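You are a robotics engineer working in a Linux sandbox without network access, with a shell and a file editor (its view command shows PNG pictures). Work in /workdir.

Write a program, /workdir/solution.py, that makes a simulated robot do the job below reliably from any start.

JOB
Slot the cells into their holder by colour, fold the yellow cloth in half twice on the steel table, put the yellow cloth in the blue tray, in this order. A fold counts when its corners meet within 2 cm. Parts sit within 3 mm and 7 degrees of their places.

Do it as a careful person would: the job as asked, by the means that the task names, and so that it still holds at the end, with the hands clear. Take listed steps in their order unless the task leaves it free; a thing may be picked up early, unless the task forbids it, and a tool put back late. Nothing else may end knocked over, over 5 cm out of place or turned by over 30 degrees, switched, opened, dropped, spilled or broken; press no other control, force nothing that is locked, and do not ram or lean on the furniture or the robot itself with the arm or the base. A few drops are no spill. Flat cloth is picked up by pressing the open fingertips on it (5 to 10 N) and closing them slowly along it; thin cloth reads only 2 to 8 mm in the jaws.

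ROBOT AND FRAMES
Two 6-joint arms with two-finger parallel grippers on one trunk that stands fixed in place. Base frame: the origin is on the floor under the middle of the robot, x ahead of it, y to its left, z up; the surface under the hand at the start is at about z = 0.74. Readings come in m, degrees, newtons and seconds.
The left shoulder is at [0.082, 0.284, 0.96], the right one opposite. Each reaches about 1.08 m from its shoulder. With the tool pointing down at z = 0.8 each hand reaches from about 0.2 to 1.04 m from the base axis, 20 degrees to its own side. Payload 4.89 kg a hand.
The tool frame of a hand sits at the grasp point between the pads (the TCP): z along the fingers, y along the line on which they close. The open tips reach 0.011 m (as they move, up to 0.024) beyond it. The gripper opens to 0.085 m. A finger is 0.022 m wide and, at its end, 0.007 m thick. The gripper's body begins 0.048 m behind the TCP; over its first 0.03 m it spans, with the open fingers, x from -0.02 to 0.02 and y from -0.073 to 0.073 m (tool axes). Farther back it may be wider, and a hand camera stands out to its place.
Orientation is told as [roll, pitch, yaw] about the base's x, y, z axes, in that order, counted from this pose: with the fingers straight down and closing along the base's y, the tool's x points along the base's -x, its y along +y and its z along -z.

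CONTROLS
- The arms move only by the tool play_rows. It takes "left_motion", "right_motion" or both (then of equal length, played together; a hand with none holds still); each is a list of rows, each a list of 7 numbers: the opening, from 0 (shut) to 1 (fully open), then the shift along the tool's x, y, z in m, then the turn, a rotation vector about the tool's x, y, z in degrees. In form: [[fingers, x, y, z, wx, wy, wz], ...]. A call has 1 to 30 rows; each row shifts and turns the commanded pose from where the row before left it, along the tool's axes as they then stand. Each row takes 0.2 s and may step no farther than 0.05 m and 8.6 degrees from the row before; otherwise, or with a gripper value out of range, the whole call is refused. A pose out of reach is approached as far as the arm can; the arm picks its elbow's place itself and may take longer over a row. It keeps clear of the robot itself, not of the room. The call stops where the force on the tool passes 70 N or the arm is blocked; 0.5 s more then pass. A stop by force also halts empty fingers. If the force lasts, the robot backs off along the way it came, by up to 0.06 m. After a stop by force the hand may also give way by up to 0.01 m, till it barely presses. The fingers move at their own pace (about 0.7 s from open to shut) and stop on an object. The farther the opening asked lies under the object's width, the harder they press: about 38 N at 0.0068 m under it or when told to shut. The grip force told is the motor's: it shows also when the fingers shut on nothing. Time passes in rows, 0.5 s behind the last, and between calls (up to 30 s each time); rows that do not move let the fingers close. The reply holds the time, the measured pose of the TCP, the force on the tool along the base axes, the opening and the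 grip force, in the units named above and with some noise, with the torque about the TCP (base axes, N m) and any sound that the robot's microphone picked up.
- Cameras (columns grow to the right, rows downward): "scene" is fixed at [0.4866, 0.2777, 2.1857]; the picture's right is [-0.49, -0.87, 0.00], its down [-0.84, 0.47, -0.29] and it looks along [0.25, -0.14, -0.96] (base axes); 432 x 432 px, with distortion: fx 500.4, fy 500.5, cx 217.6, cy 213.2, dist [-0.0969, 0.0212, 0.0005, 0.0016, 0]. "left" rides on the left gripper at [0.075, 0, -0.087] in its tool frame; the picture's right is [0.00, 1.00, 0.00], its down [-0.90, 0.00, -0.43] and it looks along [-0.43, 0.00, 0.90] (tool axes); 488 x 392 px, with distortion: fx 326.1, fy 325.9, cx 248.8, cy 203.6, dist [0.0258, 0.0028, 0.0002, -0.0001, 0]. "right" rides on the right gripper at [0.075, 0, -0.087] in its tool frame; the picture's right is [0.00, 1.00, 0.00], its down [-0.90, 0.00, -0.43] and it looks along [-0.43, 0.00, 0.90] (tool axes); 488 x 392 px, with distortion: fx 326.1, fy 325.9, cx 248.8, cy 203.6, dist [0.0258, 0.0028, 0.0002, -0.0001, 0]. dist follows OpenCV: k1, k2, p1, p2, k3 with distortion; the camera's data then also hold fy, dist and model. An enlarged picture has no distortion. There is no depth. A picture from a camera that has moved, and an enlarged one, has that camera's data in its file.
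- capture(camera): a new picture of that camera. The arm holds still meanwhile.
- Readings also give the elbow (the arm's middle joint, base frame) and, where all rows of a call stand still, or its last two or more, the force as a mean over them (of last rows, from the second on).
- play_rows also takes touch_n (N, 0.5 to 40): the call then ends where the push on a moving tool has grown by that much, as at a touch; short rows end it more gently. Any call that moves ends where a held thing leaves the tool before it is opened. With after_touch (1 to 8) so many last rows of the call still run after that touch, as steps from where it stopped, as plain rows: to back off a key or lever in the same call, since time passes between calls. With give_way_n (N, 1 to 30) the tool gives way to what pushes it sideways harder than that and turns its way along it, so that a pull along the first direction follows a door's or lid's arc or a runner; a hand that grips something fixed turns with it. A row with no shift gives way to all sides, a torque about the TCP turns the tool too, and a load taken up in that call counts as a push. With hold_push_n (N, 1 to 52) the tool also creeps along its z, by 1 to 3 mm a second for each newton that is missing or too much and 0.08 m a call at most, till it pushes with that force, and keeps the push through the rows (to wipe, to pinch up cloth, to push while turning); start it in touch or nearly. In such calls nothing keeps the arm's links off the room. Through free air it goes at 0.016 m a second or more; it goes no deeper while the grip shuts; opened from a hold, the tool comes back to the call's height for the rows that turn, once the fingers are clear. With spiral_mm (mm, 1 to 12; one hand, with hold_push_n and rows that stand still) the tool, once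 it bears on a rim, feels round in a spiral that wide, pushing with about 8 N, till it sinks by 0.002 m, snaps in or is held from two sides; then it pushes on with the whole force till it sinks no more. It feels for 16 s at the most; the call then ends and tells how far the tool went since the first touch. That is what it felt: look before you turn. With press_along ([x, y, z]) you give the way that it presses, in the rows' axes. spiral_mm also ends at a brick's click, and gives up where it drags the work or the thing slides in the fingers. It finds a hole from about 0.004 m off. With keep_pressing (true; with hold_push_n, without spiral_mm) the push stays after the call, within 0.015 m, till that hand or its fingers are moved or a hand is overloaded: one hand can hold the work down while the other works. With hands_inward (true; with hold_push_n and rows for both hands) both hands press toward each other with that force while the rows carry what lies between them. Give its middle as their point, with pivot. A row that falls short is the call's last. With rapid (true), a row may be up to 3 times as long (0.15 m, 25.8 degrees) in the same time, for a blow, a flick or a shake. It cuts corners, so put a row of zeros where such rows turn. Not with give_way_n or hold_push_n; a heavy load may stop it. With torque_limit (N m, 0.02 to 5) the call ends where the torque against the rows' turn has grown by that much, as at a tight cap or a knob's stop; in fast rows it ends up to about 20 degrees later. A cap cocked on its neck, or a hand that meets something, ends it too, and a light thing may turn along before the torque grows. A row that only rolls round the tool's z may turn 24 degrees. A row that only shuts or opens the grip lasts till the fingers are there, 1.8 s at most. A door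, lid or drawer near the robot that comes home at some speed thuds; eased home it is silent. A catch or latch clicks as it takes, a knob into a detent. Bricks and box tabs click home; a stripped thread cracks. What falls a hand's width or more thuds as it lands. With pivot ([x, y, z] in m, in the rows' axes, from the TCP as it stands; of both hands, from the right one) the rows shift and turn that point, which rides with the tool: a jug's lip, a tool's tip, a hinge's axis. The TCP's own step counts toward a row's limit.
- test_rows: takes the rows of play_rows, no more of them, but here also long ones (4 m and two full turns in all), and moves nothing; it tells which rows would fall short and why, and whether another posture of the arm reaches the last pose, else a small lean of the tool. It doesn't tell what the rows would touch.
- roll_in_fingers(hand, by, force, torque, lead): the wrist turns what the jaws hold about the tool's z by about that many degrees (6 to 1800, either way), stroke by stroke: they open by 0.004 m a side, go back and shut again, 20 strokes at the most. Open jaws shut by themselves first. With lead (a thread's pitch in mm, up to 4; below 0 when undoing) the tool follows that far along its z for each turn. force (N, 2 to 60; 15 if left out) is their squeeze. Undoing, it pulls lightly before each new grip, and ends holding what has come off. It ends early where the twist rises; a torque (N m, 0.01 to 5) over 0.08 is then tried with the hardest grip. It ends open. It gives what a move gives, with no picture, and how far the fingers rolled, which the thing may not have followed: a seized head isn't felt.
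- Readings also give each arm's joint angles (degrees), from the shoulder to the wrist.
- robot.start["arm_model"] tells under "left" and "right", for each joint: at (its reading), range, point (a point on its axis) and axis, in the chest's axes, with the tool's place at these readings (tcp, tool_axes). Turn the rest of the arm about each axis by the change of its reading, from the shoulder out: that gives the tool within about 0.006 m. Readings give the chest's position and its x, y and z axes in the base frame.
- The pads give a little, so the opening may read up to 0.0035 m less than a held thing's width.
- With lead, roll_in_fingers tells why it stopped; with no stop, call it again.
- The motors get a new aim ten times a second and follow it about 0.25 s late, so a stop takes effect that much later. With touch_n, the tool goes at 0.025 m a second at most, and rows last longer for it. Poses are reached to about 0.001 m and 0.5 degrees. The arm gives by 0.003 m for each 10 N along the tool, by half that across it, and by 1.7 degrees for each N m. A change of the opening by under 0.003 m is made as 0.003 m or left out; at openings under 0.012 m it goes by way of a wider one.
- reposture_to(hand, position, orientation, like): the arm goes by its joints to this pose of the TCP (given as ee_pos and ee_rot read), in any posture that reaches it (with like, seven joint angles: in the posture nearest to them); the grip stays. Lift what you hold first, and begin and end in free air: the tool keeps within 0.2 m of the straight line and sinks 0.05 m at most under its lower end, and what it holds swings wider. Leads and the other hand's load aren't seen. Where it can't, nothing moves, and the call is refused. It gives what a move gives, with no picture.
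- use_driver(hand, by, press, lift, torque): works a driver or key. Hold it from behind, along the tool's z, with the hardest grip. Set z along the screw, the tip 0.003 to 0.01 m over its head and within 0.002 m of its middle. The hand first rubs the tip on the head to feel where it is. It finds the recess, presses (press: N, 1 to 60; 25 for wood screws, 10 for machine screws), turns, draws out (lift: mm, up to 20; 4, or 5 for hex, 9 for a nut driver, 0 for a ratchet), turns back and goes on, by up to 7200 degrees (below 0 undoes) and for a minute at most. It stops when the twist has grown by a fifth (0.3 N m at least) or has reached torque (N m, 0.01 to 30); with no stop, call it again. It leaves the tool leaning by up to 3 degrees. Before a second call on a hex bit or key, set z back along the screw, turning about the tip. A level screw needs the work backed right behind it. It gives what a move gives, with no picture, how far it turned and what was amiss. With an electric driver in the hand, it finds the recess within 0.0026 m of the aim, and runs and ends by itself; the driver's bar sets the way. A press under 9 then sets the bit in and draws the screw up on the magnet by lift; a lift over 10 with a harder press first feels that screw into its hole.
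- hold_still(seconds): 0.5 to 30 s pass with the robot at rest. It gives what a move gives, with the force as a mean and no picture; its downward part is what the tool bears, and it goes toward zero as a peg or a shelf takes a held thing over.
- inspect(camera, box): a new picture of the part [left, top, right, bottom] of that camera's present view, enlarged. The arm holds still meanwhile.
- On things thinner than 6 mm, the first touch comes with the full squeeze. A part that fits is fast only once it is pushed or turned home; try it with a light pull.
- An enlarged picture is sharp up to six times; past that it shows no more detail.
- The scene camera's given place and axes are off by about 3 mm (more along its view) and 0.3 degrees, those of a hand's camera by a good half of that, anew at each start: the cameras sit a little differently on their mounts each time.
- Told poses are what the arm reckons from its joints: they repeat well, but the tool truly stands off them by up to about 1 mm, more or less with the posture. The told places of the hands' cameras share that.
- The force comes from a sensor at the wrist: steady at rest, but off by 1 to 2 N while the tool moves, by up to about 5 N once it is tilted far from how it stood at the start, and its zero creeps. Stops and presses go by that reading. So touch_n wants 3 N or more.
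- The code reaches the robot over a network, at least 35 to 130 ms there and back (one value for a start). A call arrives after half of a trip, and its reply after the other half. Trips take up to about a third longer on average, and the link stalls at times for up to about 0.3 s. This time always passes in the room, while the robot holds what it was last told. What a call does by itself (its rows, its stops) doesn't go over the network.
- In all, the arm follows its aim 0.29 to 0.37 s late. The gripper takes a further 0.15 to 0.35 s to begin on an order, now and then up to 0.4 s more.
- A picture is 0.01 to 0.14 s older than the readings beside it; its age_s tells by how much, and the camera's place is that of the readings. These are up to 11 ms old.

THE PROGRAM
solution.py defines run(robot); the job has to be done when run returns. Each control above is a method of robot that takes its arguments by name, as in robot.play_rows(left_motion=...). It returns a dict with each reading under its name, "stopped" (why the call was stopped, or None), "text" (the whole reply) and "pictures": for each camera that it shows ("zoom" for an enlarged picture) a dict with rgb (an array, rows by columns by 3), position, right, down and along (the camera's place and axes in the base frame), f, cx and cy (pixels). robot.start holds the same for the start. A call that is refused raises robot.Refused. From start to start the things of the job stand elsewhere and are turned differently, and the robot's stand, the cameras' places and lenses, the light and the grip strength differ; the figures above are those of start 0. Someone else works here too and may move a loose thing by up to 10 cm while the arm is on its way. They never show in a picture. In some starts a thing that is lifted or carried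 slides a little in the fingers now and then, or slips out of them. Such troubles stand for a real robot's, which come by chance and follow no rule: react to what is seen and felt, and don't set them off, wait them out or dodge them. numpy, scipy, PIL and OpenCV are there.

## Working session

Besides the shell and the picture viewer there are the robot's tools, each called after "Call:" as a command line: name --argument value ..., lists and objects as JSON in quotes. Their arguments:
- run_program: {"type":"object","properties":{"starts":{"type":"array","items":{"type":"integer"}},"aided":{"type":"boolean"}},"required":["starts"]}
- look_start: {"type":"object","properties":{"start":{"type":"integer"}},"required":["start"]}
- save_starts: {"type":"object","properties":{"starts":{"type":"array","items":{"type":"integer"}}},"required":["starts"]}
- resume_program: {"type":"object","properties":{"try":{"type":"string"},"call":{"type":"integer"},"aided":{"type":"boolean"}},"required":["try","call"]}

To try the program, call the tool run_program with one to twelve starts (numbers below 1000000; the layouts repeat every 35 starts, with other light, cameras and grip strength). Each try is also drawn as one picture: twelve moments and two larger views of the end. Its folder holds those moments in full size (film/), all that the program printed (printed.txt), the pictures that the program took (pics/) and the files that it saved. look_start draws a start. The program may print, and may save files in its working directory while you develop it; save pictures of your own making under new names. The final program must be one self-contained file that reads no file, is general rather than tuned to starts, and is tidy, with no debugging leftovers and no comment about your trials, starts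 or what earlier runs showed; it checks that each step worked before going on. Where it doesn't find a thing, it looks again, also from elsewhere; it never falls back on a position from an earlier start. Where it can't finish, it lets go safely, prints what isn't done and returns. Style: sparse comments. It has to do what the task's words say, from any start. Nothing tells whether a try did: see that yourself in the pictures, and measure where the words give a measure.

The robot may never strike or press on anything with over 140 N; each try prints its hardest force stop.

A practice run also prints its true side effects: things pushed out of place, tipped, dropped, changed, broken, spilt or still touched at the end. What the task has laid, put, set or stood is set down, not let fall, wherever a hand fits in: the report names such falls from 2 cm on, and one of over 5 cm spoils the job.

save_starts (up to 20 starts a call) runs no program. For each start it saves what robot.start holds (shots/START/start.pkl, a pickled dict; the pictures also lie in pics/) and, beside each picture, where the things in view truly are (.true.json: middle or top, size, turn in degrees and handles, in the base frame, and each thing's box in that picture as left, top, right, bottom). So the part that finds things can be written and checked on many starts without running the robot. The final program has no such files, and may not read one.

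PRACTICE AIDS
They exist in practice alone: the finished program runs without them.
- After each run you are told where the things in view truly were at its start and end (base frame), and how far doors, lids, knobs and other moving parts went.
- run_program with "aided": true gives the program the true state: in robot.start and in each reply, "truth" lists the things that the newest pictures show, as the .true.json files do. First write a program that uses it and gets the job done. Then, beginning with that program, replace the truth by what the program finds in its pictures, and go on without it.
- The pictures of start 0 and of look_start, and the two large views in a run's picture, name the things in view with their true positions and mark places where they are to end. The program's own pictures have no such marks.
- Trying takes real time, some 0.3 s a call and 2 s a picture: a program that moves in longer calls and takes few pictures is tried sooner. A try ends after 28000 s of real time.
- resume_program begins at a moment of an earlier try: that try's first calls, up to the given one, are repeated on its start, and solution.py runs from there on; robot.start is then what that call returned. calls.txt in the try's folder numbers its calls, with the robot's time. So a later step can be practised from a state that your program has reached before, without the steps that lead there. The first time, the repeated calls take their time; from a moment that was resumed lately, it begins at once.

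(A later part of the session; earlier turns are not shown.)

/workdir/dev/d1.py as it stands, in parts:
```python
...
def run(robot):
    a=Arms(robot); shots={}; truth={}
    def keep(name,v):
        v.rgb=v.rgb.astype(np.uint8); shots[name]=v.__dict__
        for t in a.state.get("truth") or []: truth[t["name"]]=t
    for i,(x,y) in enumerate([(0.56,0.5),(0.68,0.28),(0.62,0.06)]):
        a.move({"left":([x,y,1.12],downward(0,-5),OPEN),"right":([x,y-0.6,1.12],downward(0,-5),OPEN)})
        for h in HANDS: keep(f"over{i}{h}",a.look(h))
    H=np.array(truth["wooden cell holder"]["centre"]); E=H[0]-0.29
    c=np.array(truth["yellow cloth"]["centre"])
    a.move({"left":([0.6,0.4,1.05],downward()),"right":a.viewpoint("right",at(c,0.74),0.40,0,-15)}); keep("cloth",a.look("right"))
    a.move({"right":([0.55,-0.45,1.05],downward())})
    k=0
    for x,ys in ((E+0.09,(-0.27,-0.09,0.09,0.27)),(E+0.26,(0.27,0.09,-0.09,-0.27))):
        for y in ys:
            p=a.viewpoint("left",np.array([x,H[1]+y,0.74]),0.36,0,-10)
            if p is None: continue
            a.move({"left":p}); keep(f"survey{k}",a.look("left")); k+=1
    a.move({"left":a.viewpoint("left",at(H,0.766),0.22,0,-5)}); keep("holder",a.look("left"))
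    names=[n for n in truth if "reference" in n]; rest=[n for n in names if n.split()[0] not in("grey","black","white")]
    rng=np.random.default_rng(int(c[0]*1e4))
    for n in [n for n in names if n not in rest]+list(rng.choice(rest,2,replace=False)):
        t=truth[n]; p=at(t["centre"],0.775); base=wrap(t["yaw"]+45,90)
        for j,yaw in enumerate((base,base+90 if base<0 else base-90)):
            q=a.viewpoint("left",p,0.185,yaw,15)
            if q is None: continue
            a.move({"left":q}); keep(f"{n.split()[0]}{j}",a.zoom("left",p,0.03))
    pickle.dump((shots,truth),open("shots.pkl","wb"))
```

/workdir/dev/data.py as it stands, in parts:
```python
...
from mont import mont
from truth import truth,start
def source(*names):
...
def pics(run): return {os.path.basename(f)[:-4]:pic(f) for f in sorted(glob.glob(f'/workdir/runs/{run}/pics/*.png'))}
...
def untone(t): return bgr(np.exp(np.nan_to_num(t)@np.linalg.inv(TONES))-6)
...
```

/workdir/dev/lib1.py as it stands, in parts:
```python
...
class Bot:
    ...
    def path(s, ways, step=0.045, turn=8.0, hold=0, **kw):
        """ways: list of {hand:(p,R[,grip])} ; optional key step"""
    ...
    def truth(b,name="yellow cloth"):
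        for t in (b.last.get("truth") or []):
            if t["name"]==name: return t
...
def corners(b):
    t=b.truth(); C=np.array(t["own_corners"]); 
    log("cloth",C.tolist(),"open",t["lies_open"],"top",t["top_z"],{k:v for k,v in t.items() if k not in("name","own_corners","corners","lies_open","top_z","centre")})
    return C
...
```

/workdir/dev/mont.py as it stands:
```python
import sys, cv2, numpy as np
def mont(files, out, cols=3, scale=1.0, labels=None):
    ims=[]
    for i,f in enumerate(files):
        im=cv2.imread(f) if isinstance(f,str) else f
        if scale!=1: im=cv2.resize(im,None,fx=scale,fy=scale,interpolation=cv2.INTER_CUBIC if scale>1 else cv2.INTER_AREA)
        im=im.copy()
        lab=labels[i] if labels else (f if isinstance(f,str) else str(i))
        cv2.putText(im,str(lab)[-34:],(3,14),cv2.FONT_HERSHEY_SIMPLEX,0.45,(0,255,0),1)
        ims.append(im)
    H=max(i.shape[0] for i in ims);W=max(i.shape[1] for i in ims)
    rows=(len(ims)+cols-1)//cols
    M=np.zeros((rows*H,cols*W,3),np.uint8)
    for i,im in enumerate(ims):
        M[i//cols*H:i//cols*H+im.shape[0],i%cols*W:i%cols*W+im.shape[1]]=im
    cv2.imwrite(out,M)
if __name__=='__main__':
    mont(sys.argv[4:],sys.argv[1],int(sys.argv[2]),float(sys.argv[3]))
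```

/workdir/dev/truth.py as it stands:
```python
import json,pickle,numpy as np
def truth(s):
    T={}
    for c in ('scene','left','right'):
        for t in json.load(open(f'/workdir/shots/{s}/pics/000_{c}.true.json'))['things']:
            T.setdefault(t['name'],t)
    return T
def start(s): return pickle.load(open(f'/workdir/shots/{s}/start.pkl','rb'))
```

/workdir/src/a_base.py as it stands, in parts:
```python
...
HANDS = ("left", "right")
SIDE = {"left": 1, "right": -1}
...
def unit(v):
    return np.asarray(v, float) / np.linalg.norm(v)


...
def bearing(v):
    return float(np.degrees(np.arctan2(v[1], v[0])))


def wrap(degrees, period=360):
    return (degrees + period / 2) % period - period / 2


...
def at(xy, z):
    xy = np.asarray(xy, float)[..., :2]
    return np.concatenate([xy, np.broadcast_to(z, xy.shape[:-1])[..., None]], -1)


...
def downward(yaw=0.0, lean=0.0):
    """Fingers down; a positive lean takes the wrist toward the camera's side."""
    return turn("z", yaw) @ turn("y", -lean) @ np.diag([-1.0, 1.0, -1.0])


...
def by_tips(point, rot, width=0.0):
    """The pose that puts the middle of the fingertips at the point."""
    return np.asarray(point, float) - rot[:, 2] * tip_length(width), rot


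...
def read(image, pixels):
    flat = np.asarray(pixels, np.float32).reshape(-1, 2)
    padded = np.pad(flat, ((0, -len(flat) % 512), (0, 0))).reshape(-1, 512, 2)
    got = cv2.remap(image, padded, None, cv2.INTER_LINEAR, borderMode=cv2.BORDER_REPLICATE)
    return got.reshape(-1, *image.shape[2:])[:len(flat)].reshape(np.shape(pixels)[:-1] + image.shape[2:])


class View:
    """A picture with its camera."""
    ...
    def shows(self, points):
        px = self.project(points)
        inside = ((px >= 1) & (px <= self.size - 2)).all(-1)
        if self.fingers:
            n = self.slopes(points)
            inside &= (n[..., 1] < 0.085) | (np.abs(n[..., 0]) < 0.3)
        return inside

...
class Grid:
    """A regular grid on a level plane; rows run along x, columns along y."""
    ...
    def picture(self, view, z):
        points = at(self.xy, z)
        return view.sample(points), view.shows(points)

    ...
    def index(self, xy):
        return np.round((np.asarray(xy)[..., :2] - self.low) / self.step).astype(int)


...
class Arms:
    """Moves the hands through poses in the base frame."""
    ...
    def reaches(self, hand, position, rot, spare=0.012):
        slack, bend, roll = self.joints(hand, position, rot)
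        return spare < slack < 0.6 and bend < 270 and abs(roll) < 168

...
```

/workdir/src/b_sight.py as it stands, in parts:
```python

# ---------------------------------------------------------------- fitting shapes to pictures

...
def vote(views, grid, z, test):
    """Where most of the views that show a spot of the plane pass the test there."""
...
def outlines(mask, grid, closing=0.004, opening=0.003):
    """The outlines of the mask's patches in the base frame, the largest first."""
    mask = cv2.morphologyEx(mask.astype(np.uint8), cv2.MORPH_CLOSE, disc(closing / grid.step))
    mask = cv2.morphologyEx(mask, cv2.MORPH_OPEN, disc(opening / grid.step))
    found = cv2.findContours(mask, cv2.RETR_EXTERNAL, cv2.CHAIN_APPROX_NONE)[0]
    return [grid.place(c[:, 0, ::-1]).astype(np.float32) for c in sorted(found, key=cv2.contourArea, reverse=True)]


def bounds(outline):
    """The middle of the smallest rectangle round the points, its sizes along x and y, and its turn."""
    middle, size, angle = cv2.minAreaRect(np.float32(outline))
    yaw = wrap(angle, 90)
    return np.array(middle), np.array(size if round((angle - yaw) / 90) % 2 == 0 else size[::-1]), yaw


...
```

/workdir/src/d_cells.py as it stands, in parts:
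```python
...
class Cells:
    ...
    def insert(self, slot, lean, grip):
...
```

View /workdir/view/a.png

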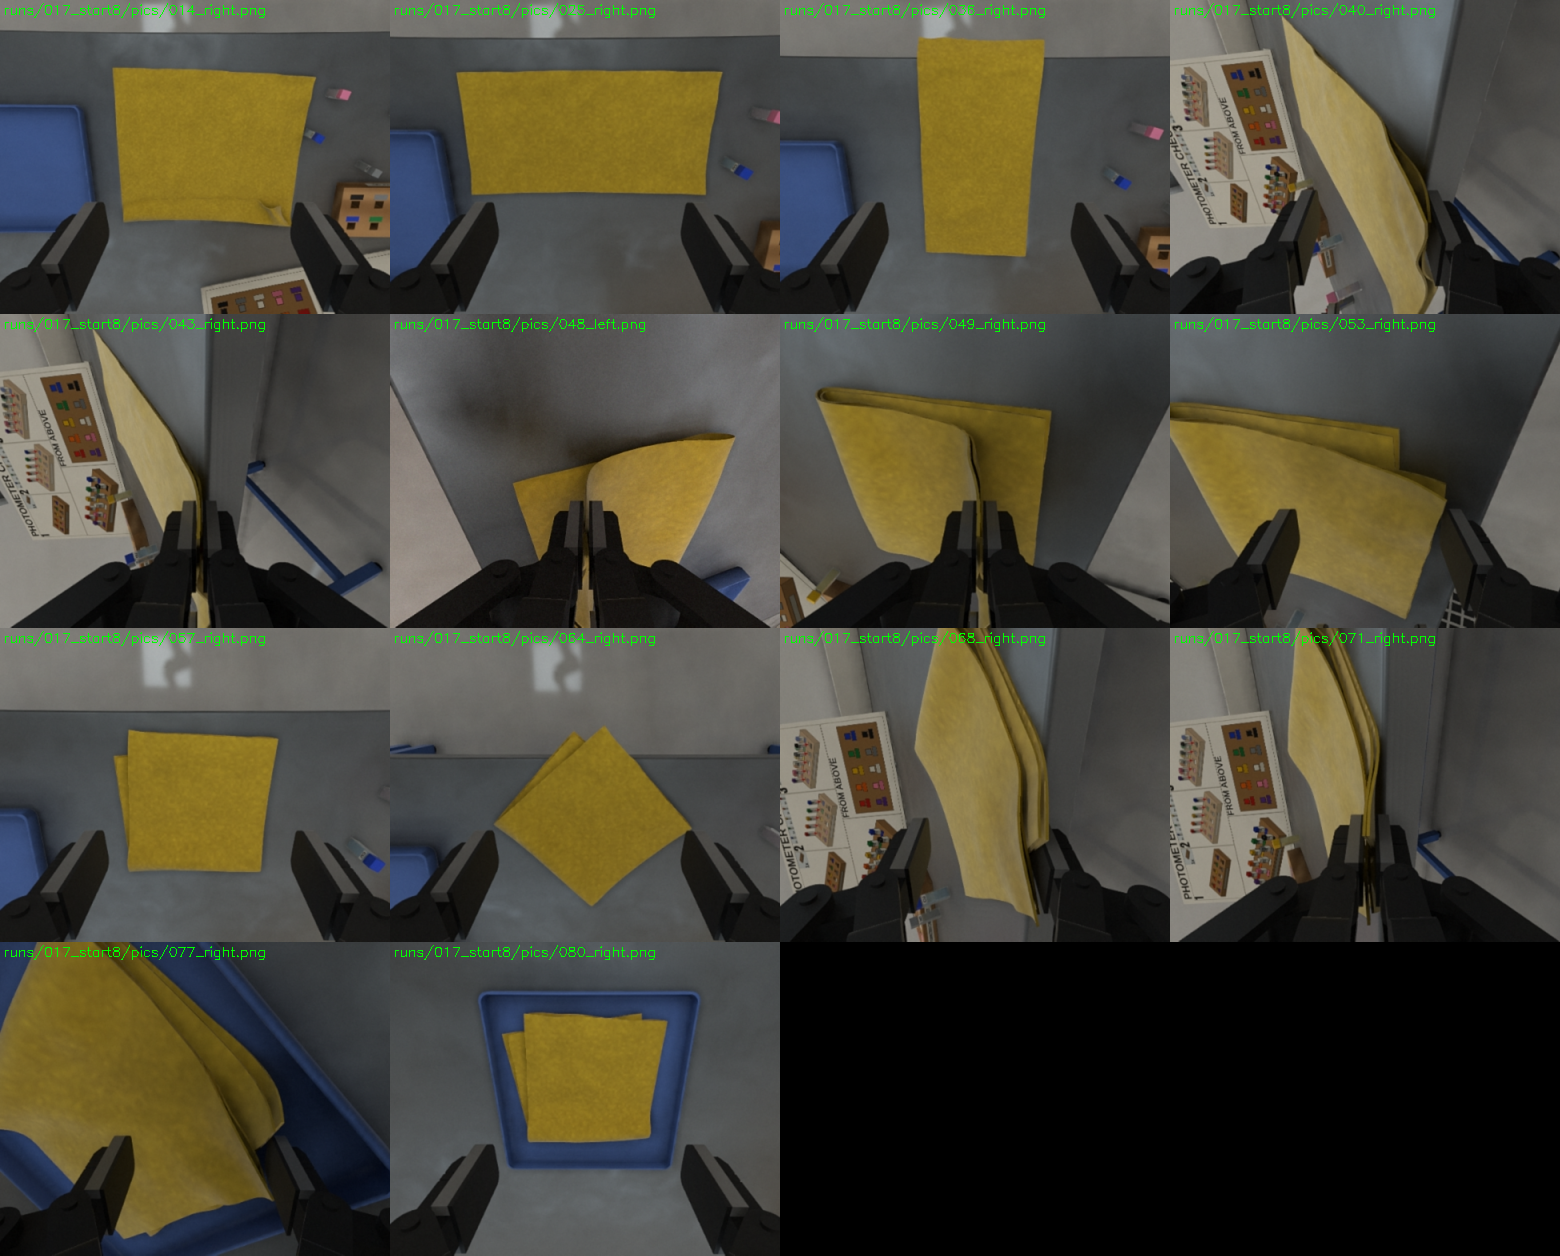

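```bash
cd /workdir; cat > src/e_outline.py <<'E'


# ---------------------------------------------------------------- the cloth's outline

class Outline:
    """The cloth's rim as points a millimetre apart, counter-clockwise."""

    def __init__(self, points):
        if cv2.contourArea(points, True) < 0:
            points = points[::-1]
        points = ndimage.gaussian_filter1d(points.astype(float), 1.2, 0, mode="wrap")
        points = np.vstack([points, points[:1]])
        run = np.r_[0, np.cumsum(np.linalg.norm(np.diff(points, axis=0), axis=1))]
        self.points = np.stack([np.interp(np.arange(0, run[-1], 0.001), run, axis) for axis in points.T], 1)
        self.area = cv2.contourArea(np.float32(self.points))
        self.middle, self.size, self.yaw = bounds(self.points)

    def __getitem__(self, index):
        return self.points[np.asarray(index) % len(self.points)]

    def stretch(self, start, end):
        return self[np.arange(start, start + (end - start) % len(self.points) + 1)]

    def farthest(self, direction):
        return int(np.argmax(self.points @ direction))

    def bend(self, near, far):
        """At each point, the angle between the rim's runs before and after it, and their bulge."""
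        i = np.arange(len(self.points))
        before, after = self[i - near] - self[i - far], self[i + far] - self[i + near]
        angle = np.degrees(np.arctan2(before[:, 0] * after[:, 1] - before[:, 1] * after[:, 0], (before * after).sum(1)))
        return angle, np.stack([before, after], 1)

    def corners(self):
        """Sharp square tips, each with a mark from 0 to 1 for how like a corner it is."""
        close, wide = self.bend(2, 9)[0], self.bend(4, 30)[0]
        sharp = self.bend(0, 7)[0]
        tips = np.flatnonzero((sharp == ndimage.maximum_filter1d(sharp, 25, mode="wrap")) & (sharp > 35))
        return [(i, np.exp(-((close[i] - 88) / 32) ** 2 - ((wide[i] - 92) / 36) ** 2)) for i in tips]

    def hems(self):
        """Pairs of tips that could end one edge of the cloth, the likeliest first."""
        pairs = []
        for (a, first), (b, second) in itertools.permutations(self.corners(), 2):
            rim = self.stretch(a, b)
            length, chord = len(rim) / 1000, np.linalg.norm(rim[-1] - rim[0])
            if chord > 0.13 and length < 1.15 * SIZE:
                hollow = cv2.contourArea(cv2.convexHull(np.float32(rim))) - cv2.contourArea(np.float32(rim))
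                fit = np.exp(-((length - 0.95 * SIZE) / 0.09) ** 2 - hollow / length / 0.008)
                pairs.append(((first + 0.05) * (second + 0.05) * fit, a, b))
        return sorted(pairs, reverse=True)


SIZE = 0.315
E
cat > /tmp/v.py <<'E'
exec(open('/workdir/dev/data.py').read())
ims=[];labs=[]; cases=[]
for s in range(35):
    T=truth(s); t=T['yellow cloth']; st=start(s); C=np.array(t['own_corners'])
    vs=[View(st['pictures'][k],True) for k in ('right','left')]
    if os.path.exists(f'runs/018_start{s}'): vs+=list(pics(f'018_start{s}').values())[3:10]
    c=np.array(t['centre'][:2]); ringp=np.vstack([C[2:,:2]+d for d in ([.03,.03],[-.03,-.03],[.03,-.03],[-.03,.03])]+[c+[0.09,0]])
    vs=[v for v in vs if v.shows(at(ringp,0.74)).all()]
    if vs: cases.append((s,min(vs,key=lambda v:np.linalg.norm(v.origin[:2]-c)),C,c))
for s,v,C,c in cases:
    g=Grid(c-0.2,c+0.2,0.001)
    o=Outline(outlines(vote([v],g,0.742,is_cloth),g,0.002,0.002)[0])
    H=o.hems(); sc,a,b=H[0]
    err=[np.linalg.norm(o[i]-C[k,:2])*1e3 for i,k in ((a,3),(b,2))]
    print(s,'err',np.round(err),'best',round(sc,2),'next',round(H[1][0],2) if len(H)>1 else 0,'len',len(o.stretch(a,b)),end=' | ')
    if max(err)>7 or (len(H)>1 and H[1][0]>0.5*sc):
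        im=untone(g.picture(v,0.742)[0])
        for i,q in o.corners(): y,x=g.index(o[i]); cv2.putText(im,f'{q:.1f}',(int(x),int(y)),0,0.4,(0,255,0) if i in(a,b) else (255,0,0),1); cv2.circle(im,(int(x),int(y)),2,(0,0,0))
        for p in C[2:]: y,x=g.index(p); cv2.circle(im,(int(x),int(y)),5,(0,0,255))
        ims.append(im[40:360,40:360]); labs.append(s)
mont(ims,'view/a.png',5,1,labs)
E
python3 /tmp/v.py
```

```text
0 err [6. 3.] best 0.57 next 0.16 len 272 | 2 err [2. 8.] best 0.86 next 0.11 len 292 | 4 err [2. 7.] best 0.69 next 0.6 len 271 | 10 err [ 2. 13.] best 0.71 next 0.37 len 284 | 11 err [3. 3.] best 0.57 next 0.11 len 263 | 12 err [1. 3.] best 0.82 next 0.23 len 306 | 14 err [8. 3.] best 0.79 next 0.34 len 287 | 15 err [4. 5.] best 0.65 next 0.31 len 258 | 16 err [3. 3.] best 0.93 next 0.16 len 291 | 18 err [3. 8.] best 0.75 next 0.22 len 272 | 19 err [ 6. 11.] best 0.87 next 0.22 len 280 | 20 err [3. 4.] best 0.99 next 0.07 len 291 | 22 err [5. 3.] best 0.9 next 0.17 len 290 | 24 err [1. 7.] best 0.77 next 0.73 len 283 | 25 err [234. 214.] best 0.19 next 0.15 len 321 | 27 err [1. 6.] best 0.89 next 0.16 len 287 | 28 err [5. 4.] best 0.78 next 0.17 len 278 | 29 err [2. 3.] best 0.85 next 0.06 len 279 | 30 err [8. 3.] best 0.73 next 0.08 len 284 | 31 err [1. 6.] best 0.69 next 0.11 len 286 | 32 err [ 5. 18.] best 0.92 next 0.24 len 288 | 33 err [246. 215.] best 0.06 next 0.04 len 277 | 
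```

View /workdir/view/a.png

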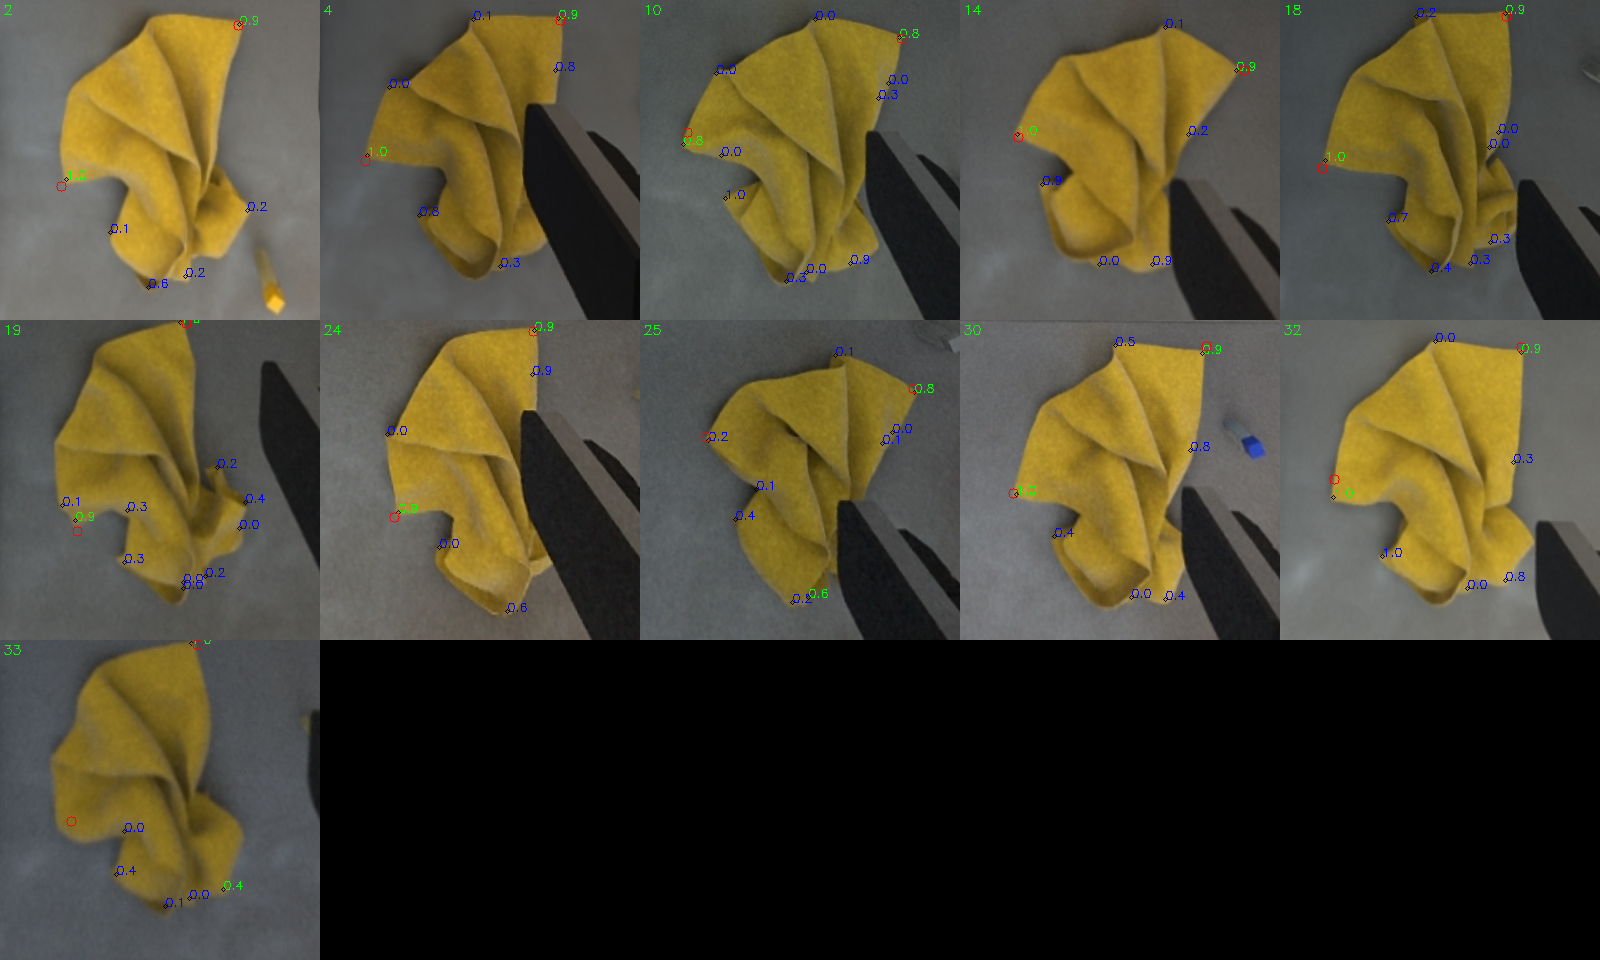

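```bash
cd /workdir; python3 - <<'E'
s=open('src/e_outline.py').read()
s=s.replace('''        angle = np.degrees(np.arctan2(before[:, 0] * after[:, 1] - before[:, 1] * after[:, 0], (before * after).sum(1)))
        return angle, np.stack([before, after], 1)
''','''        return wrap(np.degrees(np.arctan2(*after.T[::-1]) - np.arctan2(*before.T[::-1])))
''').replace('''the angle between the rim's runs before and after it, and their bulge."""''','''the angle between the rim's runs before and after it."""''')
s=s.replace('''        close, wide = self.bend(2, 9)[0], self.bend(4, 30)[0]
        sharp = self.bend(0, 7)[0]
        tips = np.flatnonzero((sharp == ndimage.maximum_filter1d(sharp, 25, mode="wrap")) & (sharp > 35))
        return [(i, np.exp(-((close[i] - 88) / 32) ** 2 - ((wide[i] - 92) / 36) ** 2)) for i in tips]
''','''        close, wide = self.bend(2, 9), self.bend(4, 34)
        sharp = self.bend(0, 8) + self.bend(0, 24)
        tips = np.flatnonzero((sharp == ndimage.maximum_filter1d(sharp, 35, mode="wrap")) & (sharp > 75))
        marks = np.exp(-((wide - 95) / 36) ** 2) * (0.35 + 0.65 * np.exp(-((close - 88) / 32) ** 2))
        return [(i, marks[i]) for i in tips]
''')
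s=s.replace('''                pairs.append(((first + 0.05) * (second + 0.05) * fit, a, b))
''','''                handy = 1 + 0.5 * (rim[0] - rim[-1])[1] / chord
                pairs.append(((first + 0.05) * (second + 0.05) * fit * handy, a, b))
''')
open('src/e_outline.py','w').write(s)
E
sed -i 's/if max(err)>7 or (len(H)>1 and H\[1\]\[0\]>0.5\*sc):/if s in (25,33):/' /tmp/v.py; python3 /tmp/v.py | sed 's/best//g;s/next//g;s/len//g;s/err//g'; echo; cat > /tmp/w.py <<'E'
exec(open('/workdir/dev/data.py').read())
class R: pass
for s in range(35):
    r=R(); r.start=start(s); a=Arms(r); T=truth(s); t=T['yellow cloth']; C=np.array(t['own_corners'])[:,:2]; m=np.array(t['centre'][:2])
    tb=T['steel table']['top']; E=round(tb[0]-0.394,2); Y=tb[1]
    pl=C[3]+0.025*unit(m-C[3]); pr=C[2]+0.022*unit(m-C[2]+[-.03,0]); yaw=bearing(pl-pr)-90
    def need(h,p,yaw): return next((l for l in range(0,60,5) if a.reaches(h,*by_tips(p,downward(yaw,l)),spare=0.006)),None)
    y=np.clip(0,Y-0.05,Y+0.03)
    o=(need('left',at(pl,0.74),yaw),need('right',at(pr,0.74),yaw),[need(h,[E+0.29,y+SIDE[h]*0.13,0.75],0) for h in HANDS],[a.reaches(h,*by_tips([E+0.17,y+SIDE[h]*0.146,0.75],downward(-90*SIDE[h]))) for h in HANDS])
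    if o[0] or o[1] or max(o[2])>25 or not all(o[3]): print(s,E,Y,round(yaw),o)
E
python3 /tmp/w.py
```

```text
0  [6. 3.]  0.85  0.11  272 | 2  [2. 8.]  1.25  0.1  293 | 4  [2. 7.]  0.98  0.91  271 | 10  [ 2. 14.]  1.03  0.33  285 | 11  [3. 2.]  0.87  0.15  264 | 12  [1. 3.]  1.26  0.16  306 | 14  [8. 3.]  1.25  0.28  286 | 15  [4. 5.]  0.92  0.28  258 | 16  [3. 3.]  1.41  0.08  291 | 18  [4. 8.]  1.06  0.16  271 | 19  [ 6. 10.]  1.08  0.22  281 | 20  [3. 4.]  1.31  0.31  290 | 22  [5. 3.]  1.18  0.41  290 | 24  [1. 7.]  1.05  0.99  282 | 25  [4. 4.]  0.36  0.14  257 | 27  [1. 6.]  1.22  0.1  287 | 28  [5. 4.]  1.09  0.16  278 | 29  [2. 3.]  1.23  0.08  279 | 30  [8. 3.]  1.04  0.12  284 | 31  [2. 6.]  1.03  0.11  285 | 32  [ 5. 19.]  1.3  0.26  289 | 33  [ 7. 11.]  0.28  0.06  273 | Traceback (most recent call last):
  File "/tmp/w.py", line 5, in <module>
    tb=T['steel table']['top']; E=round(tb[0]-0.394,2); Y=tb[1]
       ~^^^^^^^^^^^^^^^
KeyError: 'steel table'
```

```bash
cd /workdir; cat >> dev/truth.py <<'E'
def layout(s):
    T=truth(s%35)
    if 'steel table' in T: t=T['steel table']['top']; return round(t[0]-0.394,2),t[1]
    if 'blue tray' in T: t=T['blue tray']['centre']; return round(t[0]-0.21,2),round(t[1]+0.34,2)
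    if 'cel tray' in T: t=T['cel tray']['top']; return round(t[0]-0.21,2),round(t[1]+0.34,2)
    t=T['wooden cell holder']['centre']; return round(t[0]-0.28,2),round(t[1]-0.31,2)
E
sed -i 's/from truth import truth,start/from truth import truth,start,layout/' dev/data.py; sed -i "s/    tb=T.*/    E,Y=layout(s)/" /tmp/w.py; python3 /tmp/w.py; python3 -c "
import sys; sys.path.insert(0,'dev'); from truth import *
print(' '.join(f'{s}:{layout(s)[0]},{layout(s)[1]}' for s in range(35)).replace('0.','.'))"
```

```text
0:.68,-.06 1:.58,-.01 2:.68,-.01 3:.63,-.11 4:.68,-.11 5:.58,-.01 6:.68,.04 7:.58,-.01 8:.63,-.01 9:.58,-.11 10:.58,-.01 11:.58,.04 12:.58,-.06 13:.63,-.06 14:.58,.04 15:.58,-.06 16:.58,.04 17:.58,-.06 18:.63,-.16 19:.68,.04 20:.63,.04 21:.58,-.06 22:.58,-.11 23:.63,-.06 24:.68,-.06 25:.58,-.06 26:.68,-.11 27:.58,-.01 28:.63,-.06 29:.58,-.06 30:.58,-.01 31:.58,-.11 32:.58,-.01 33:.63,-.01 34:.68,-.06
```

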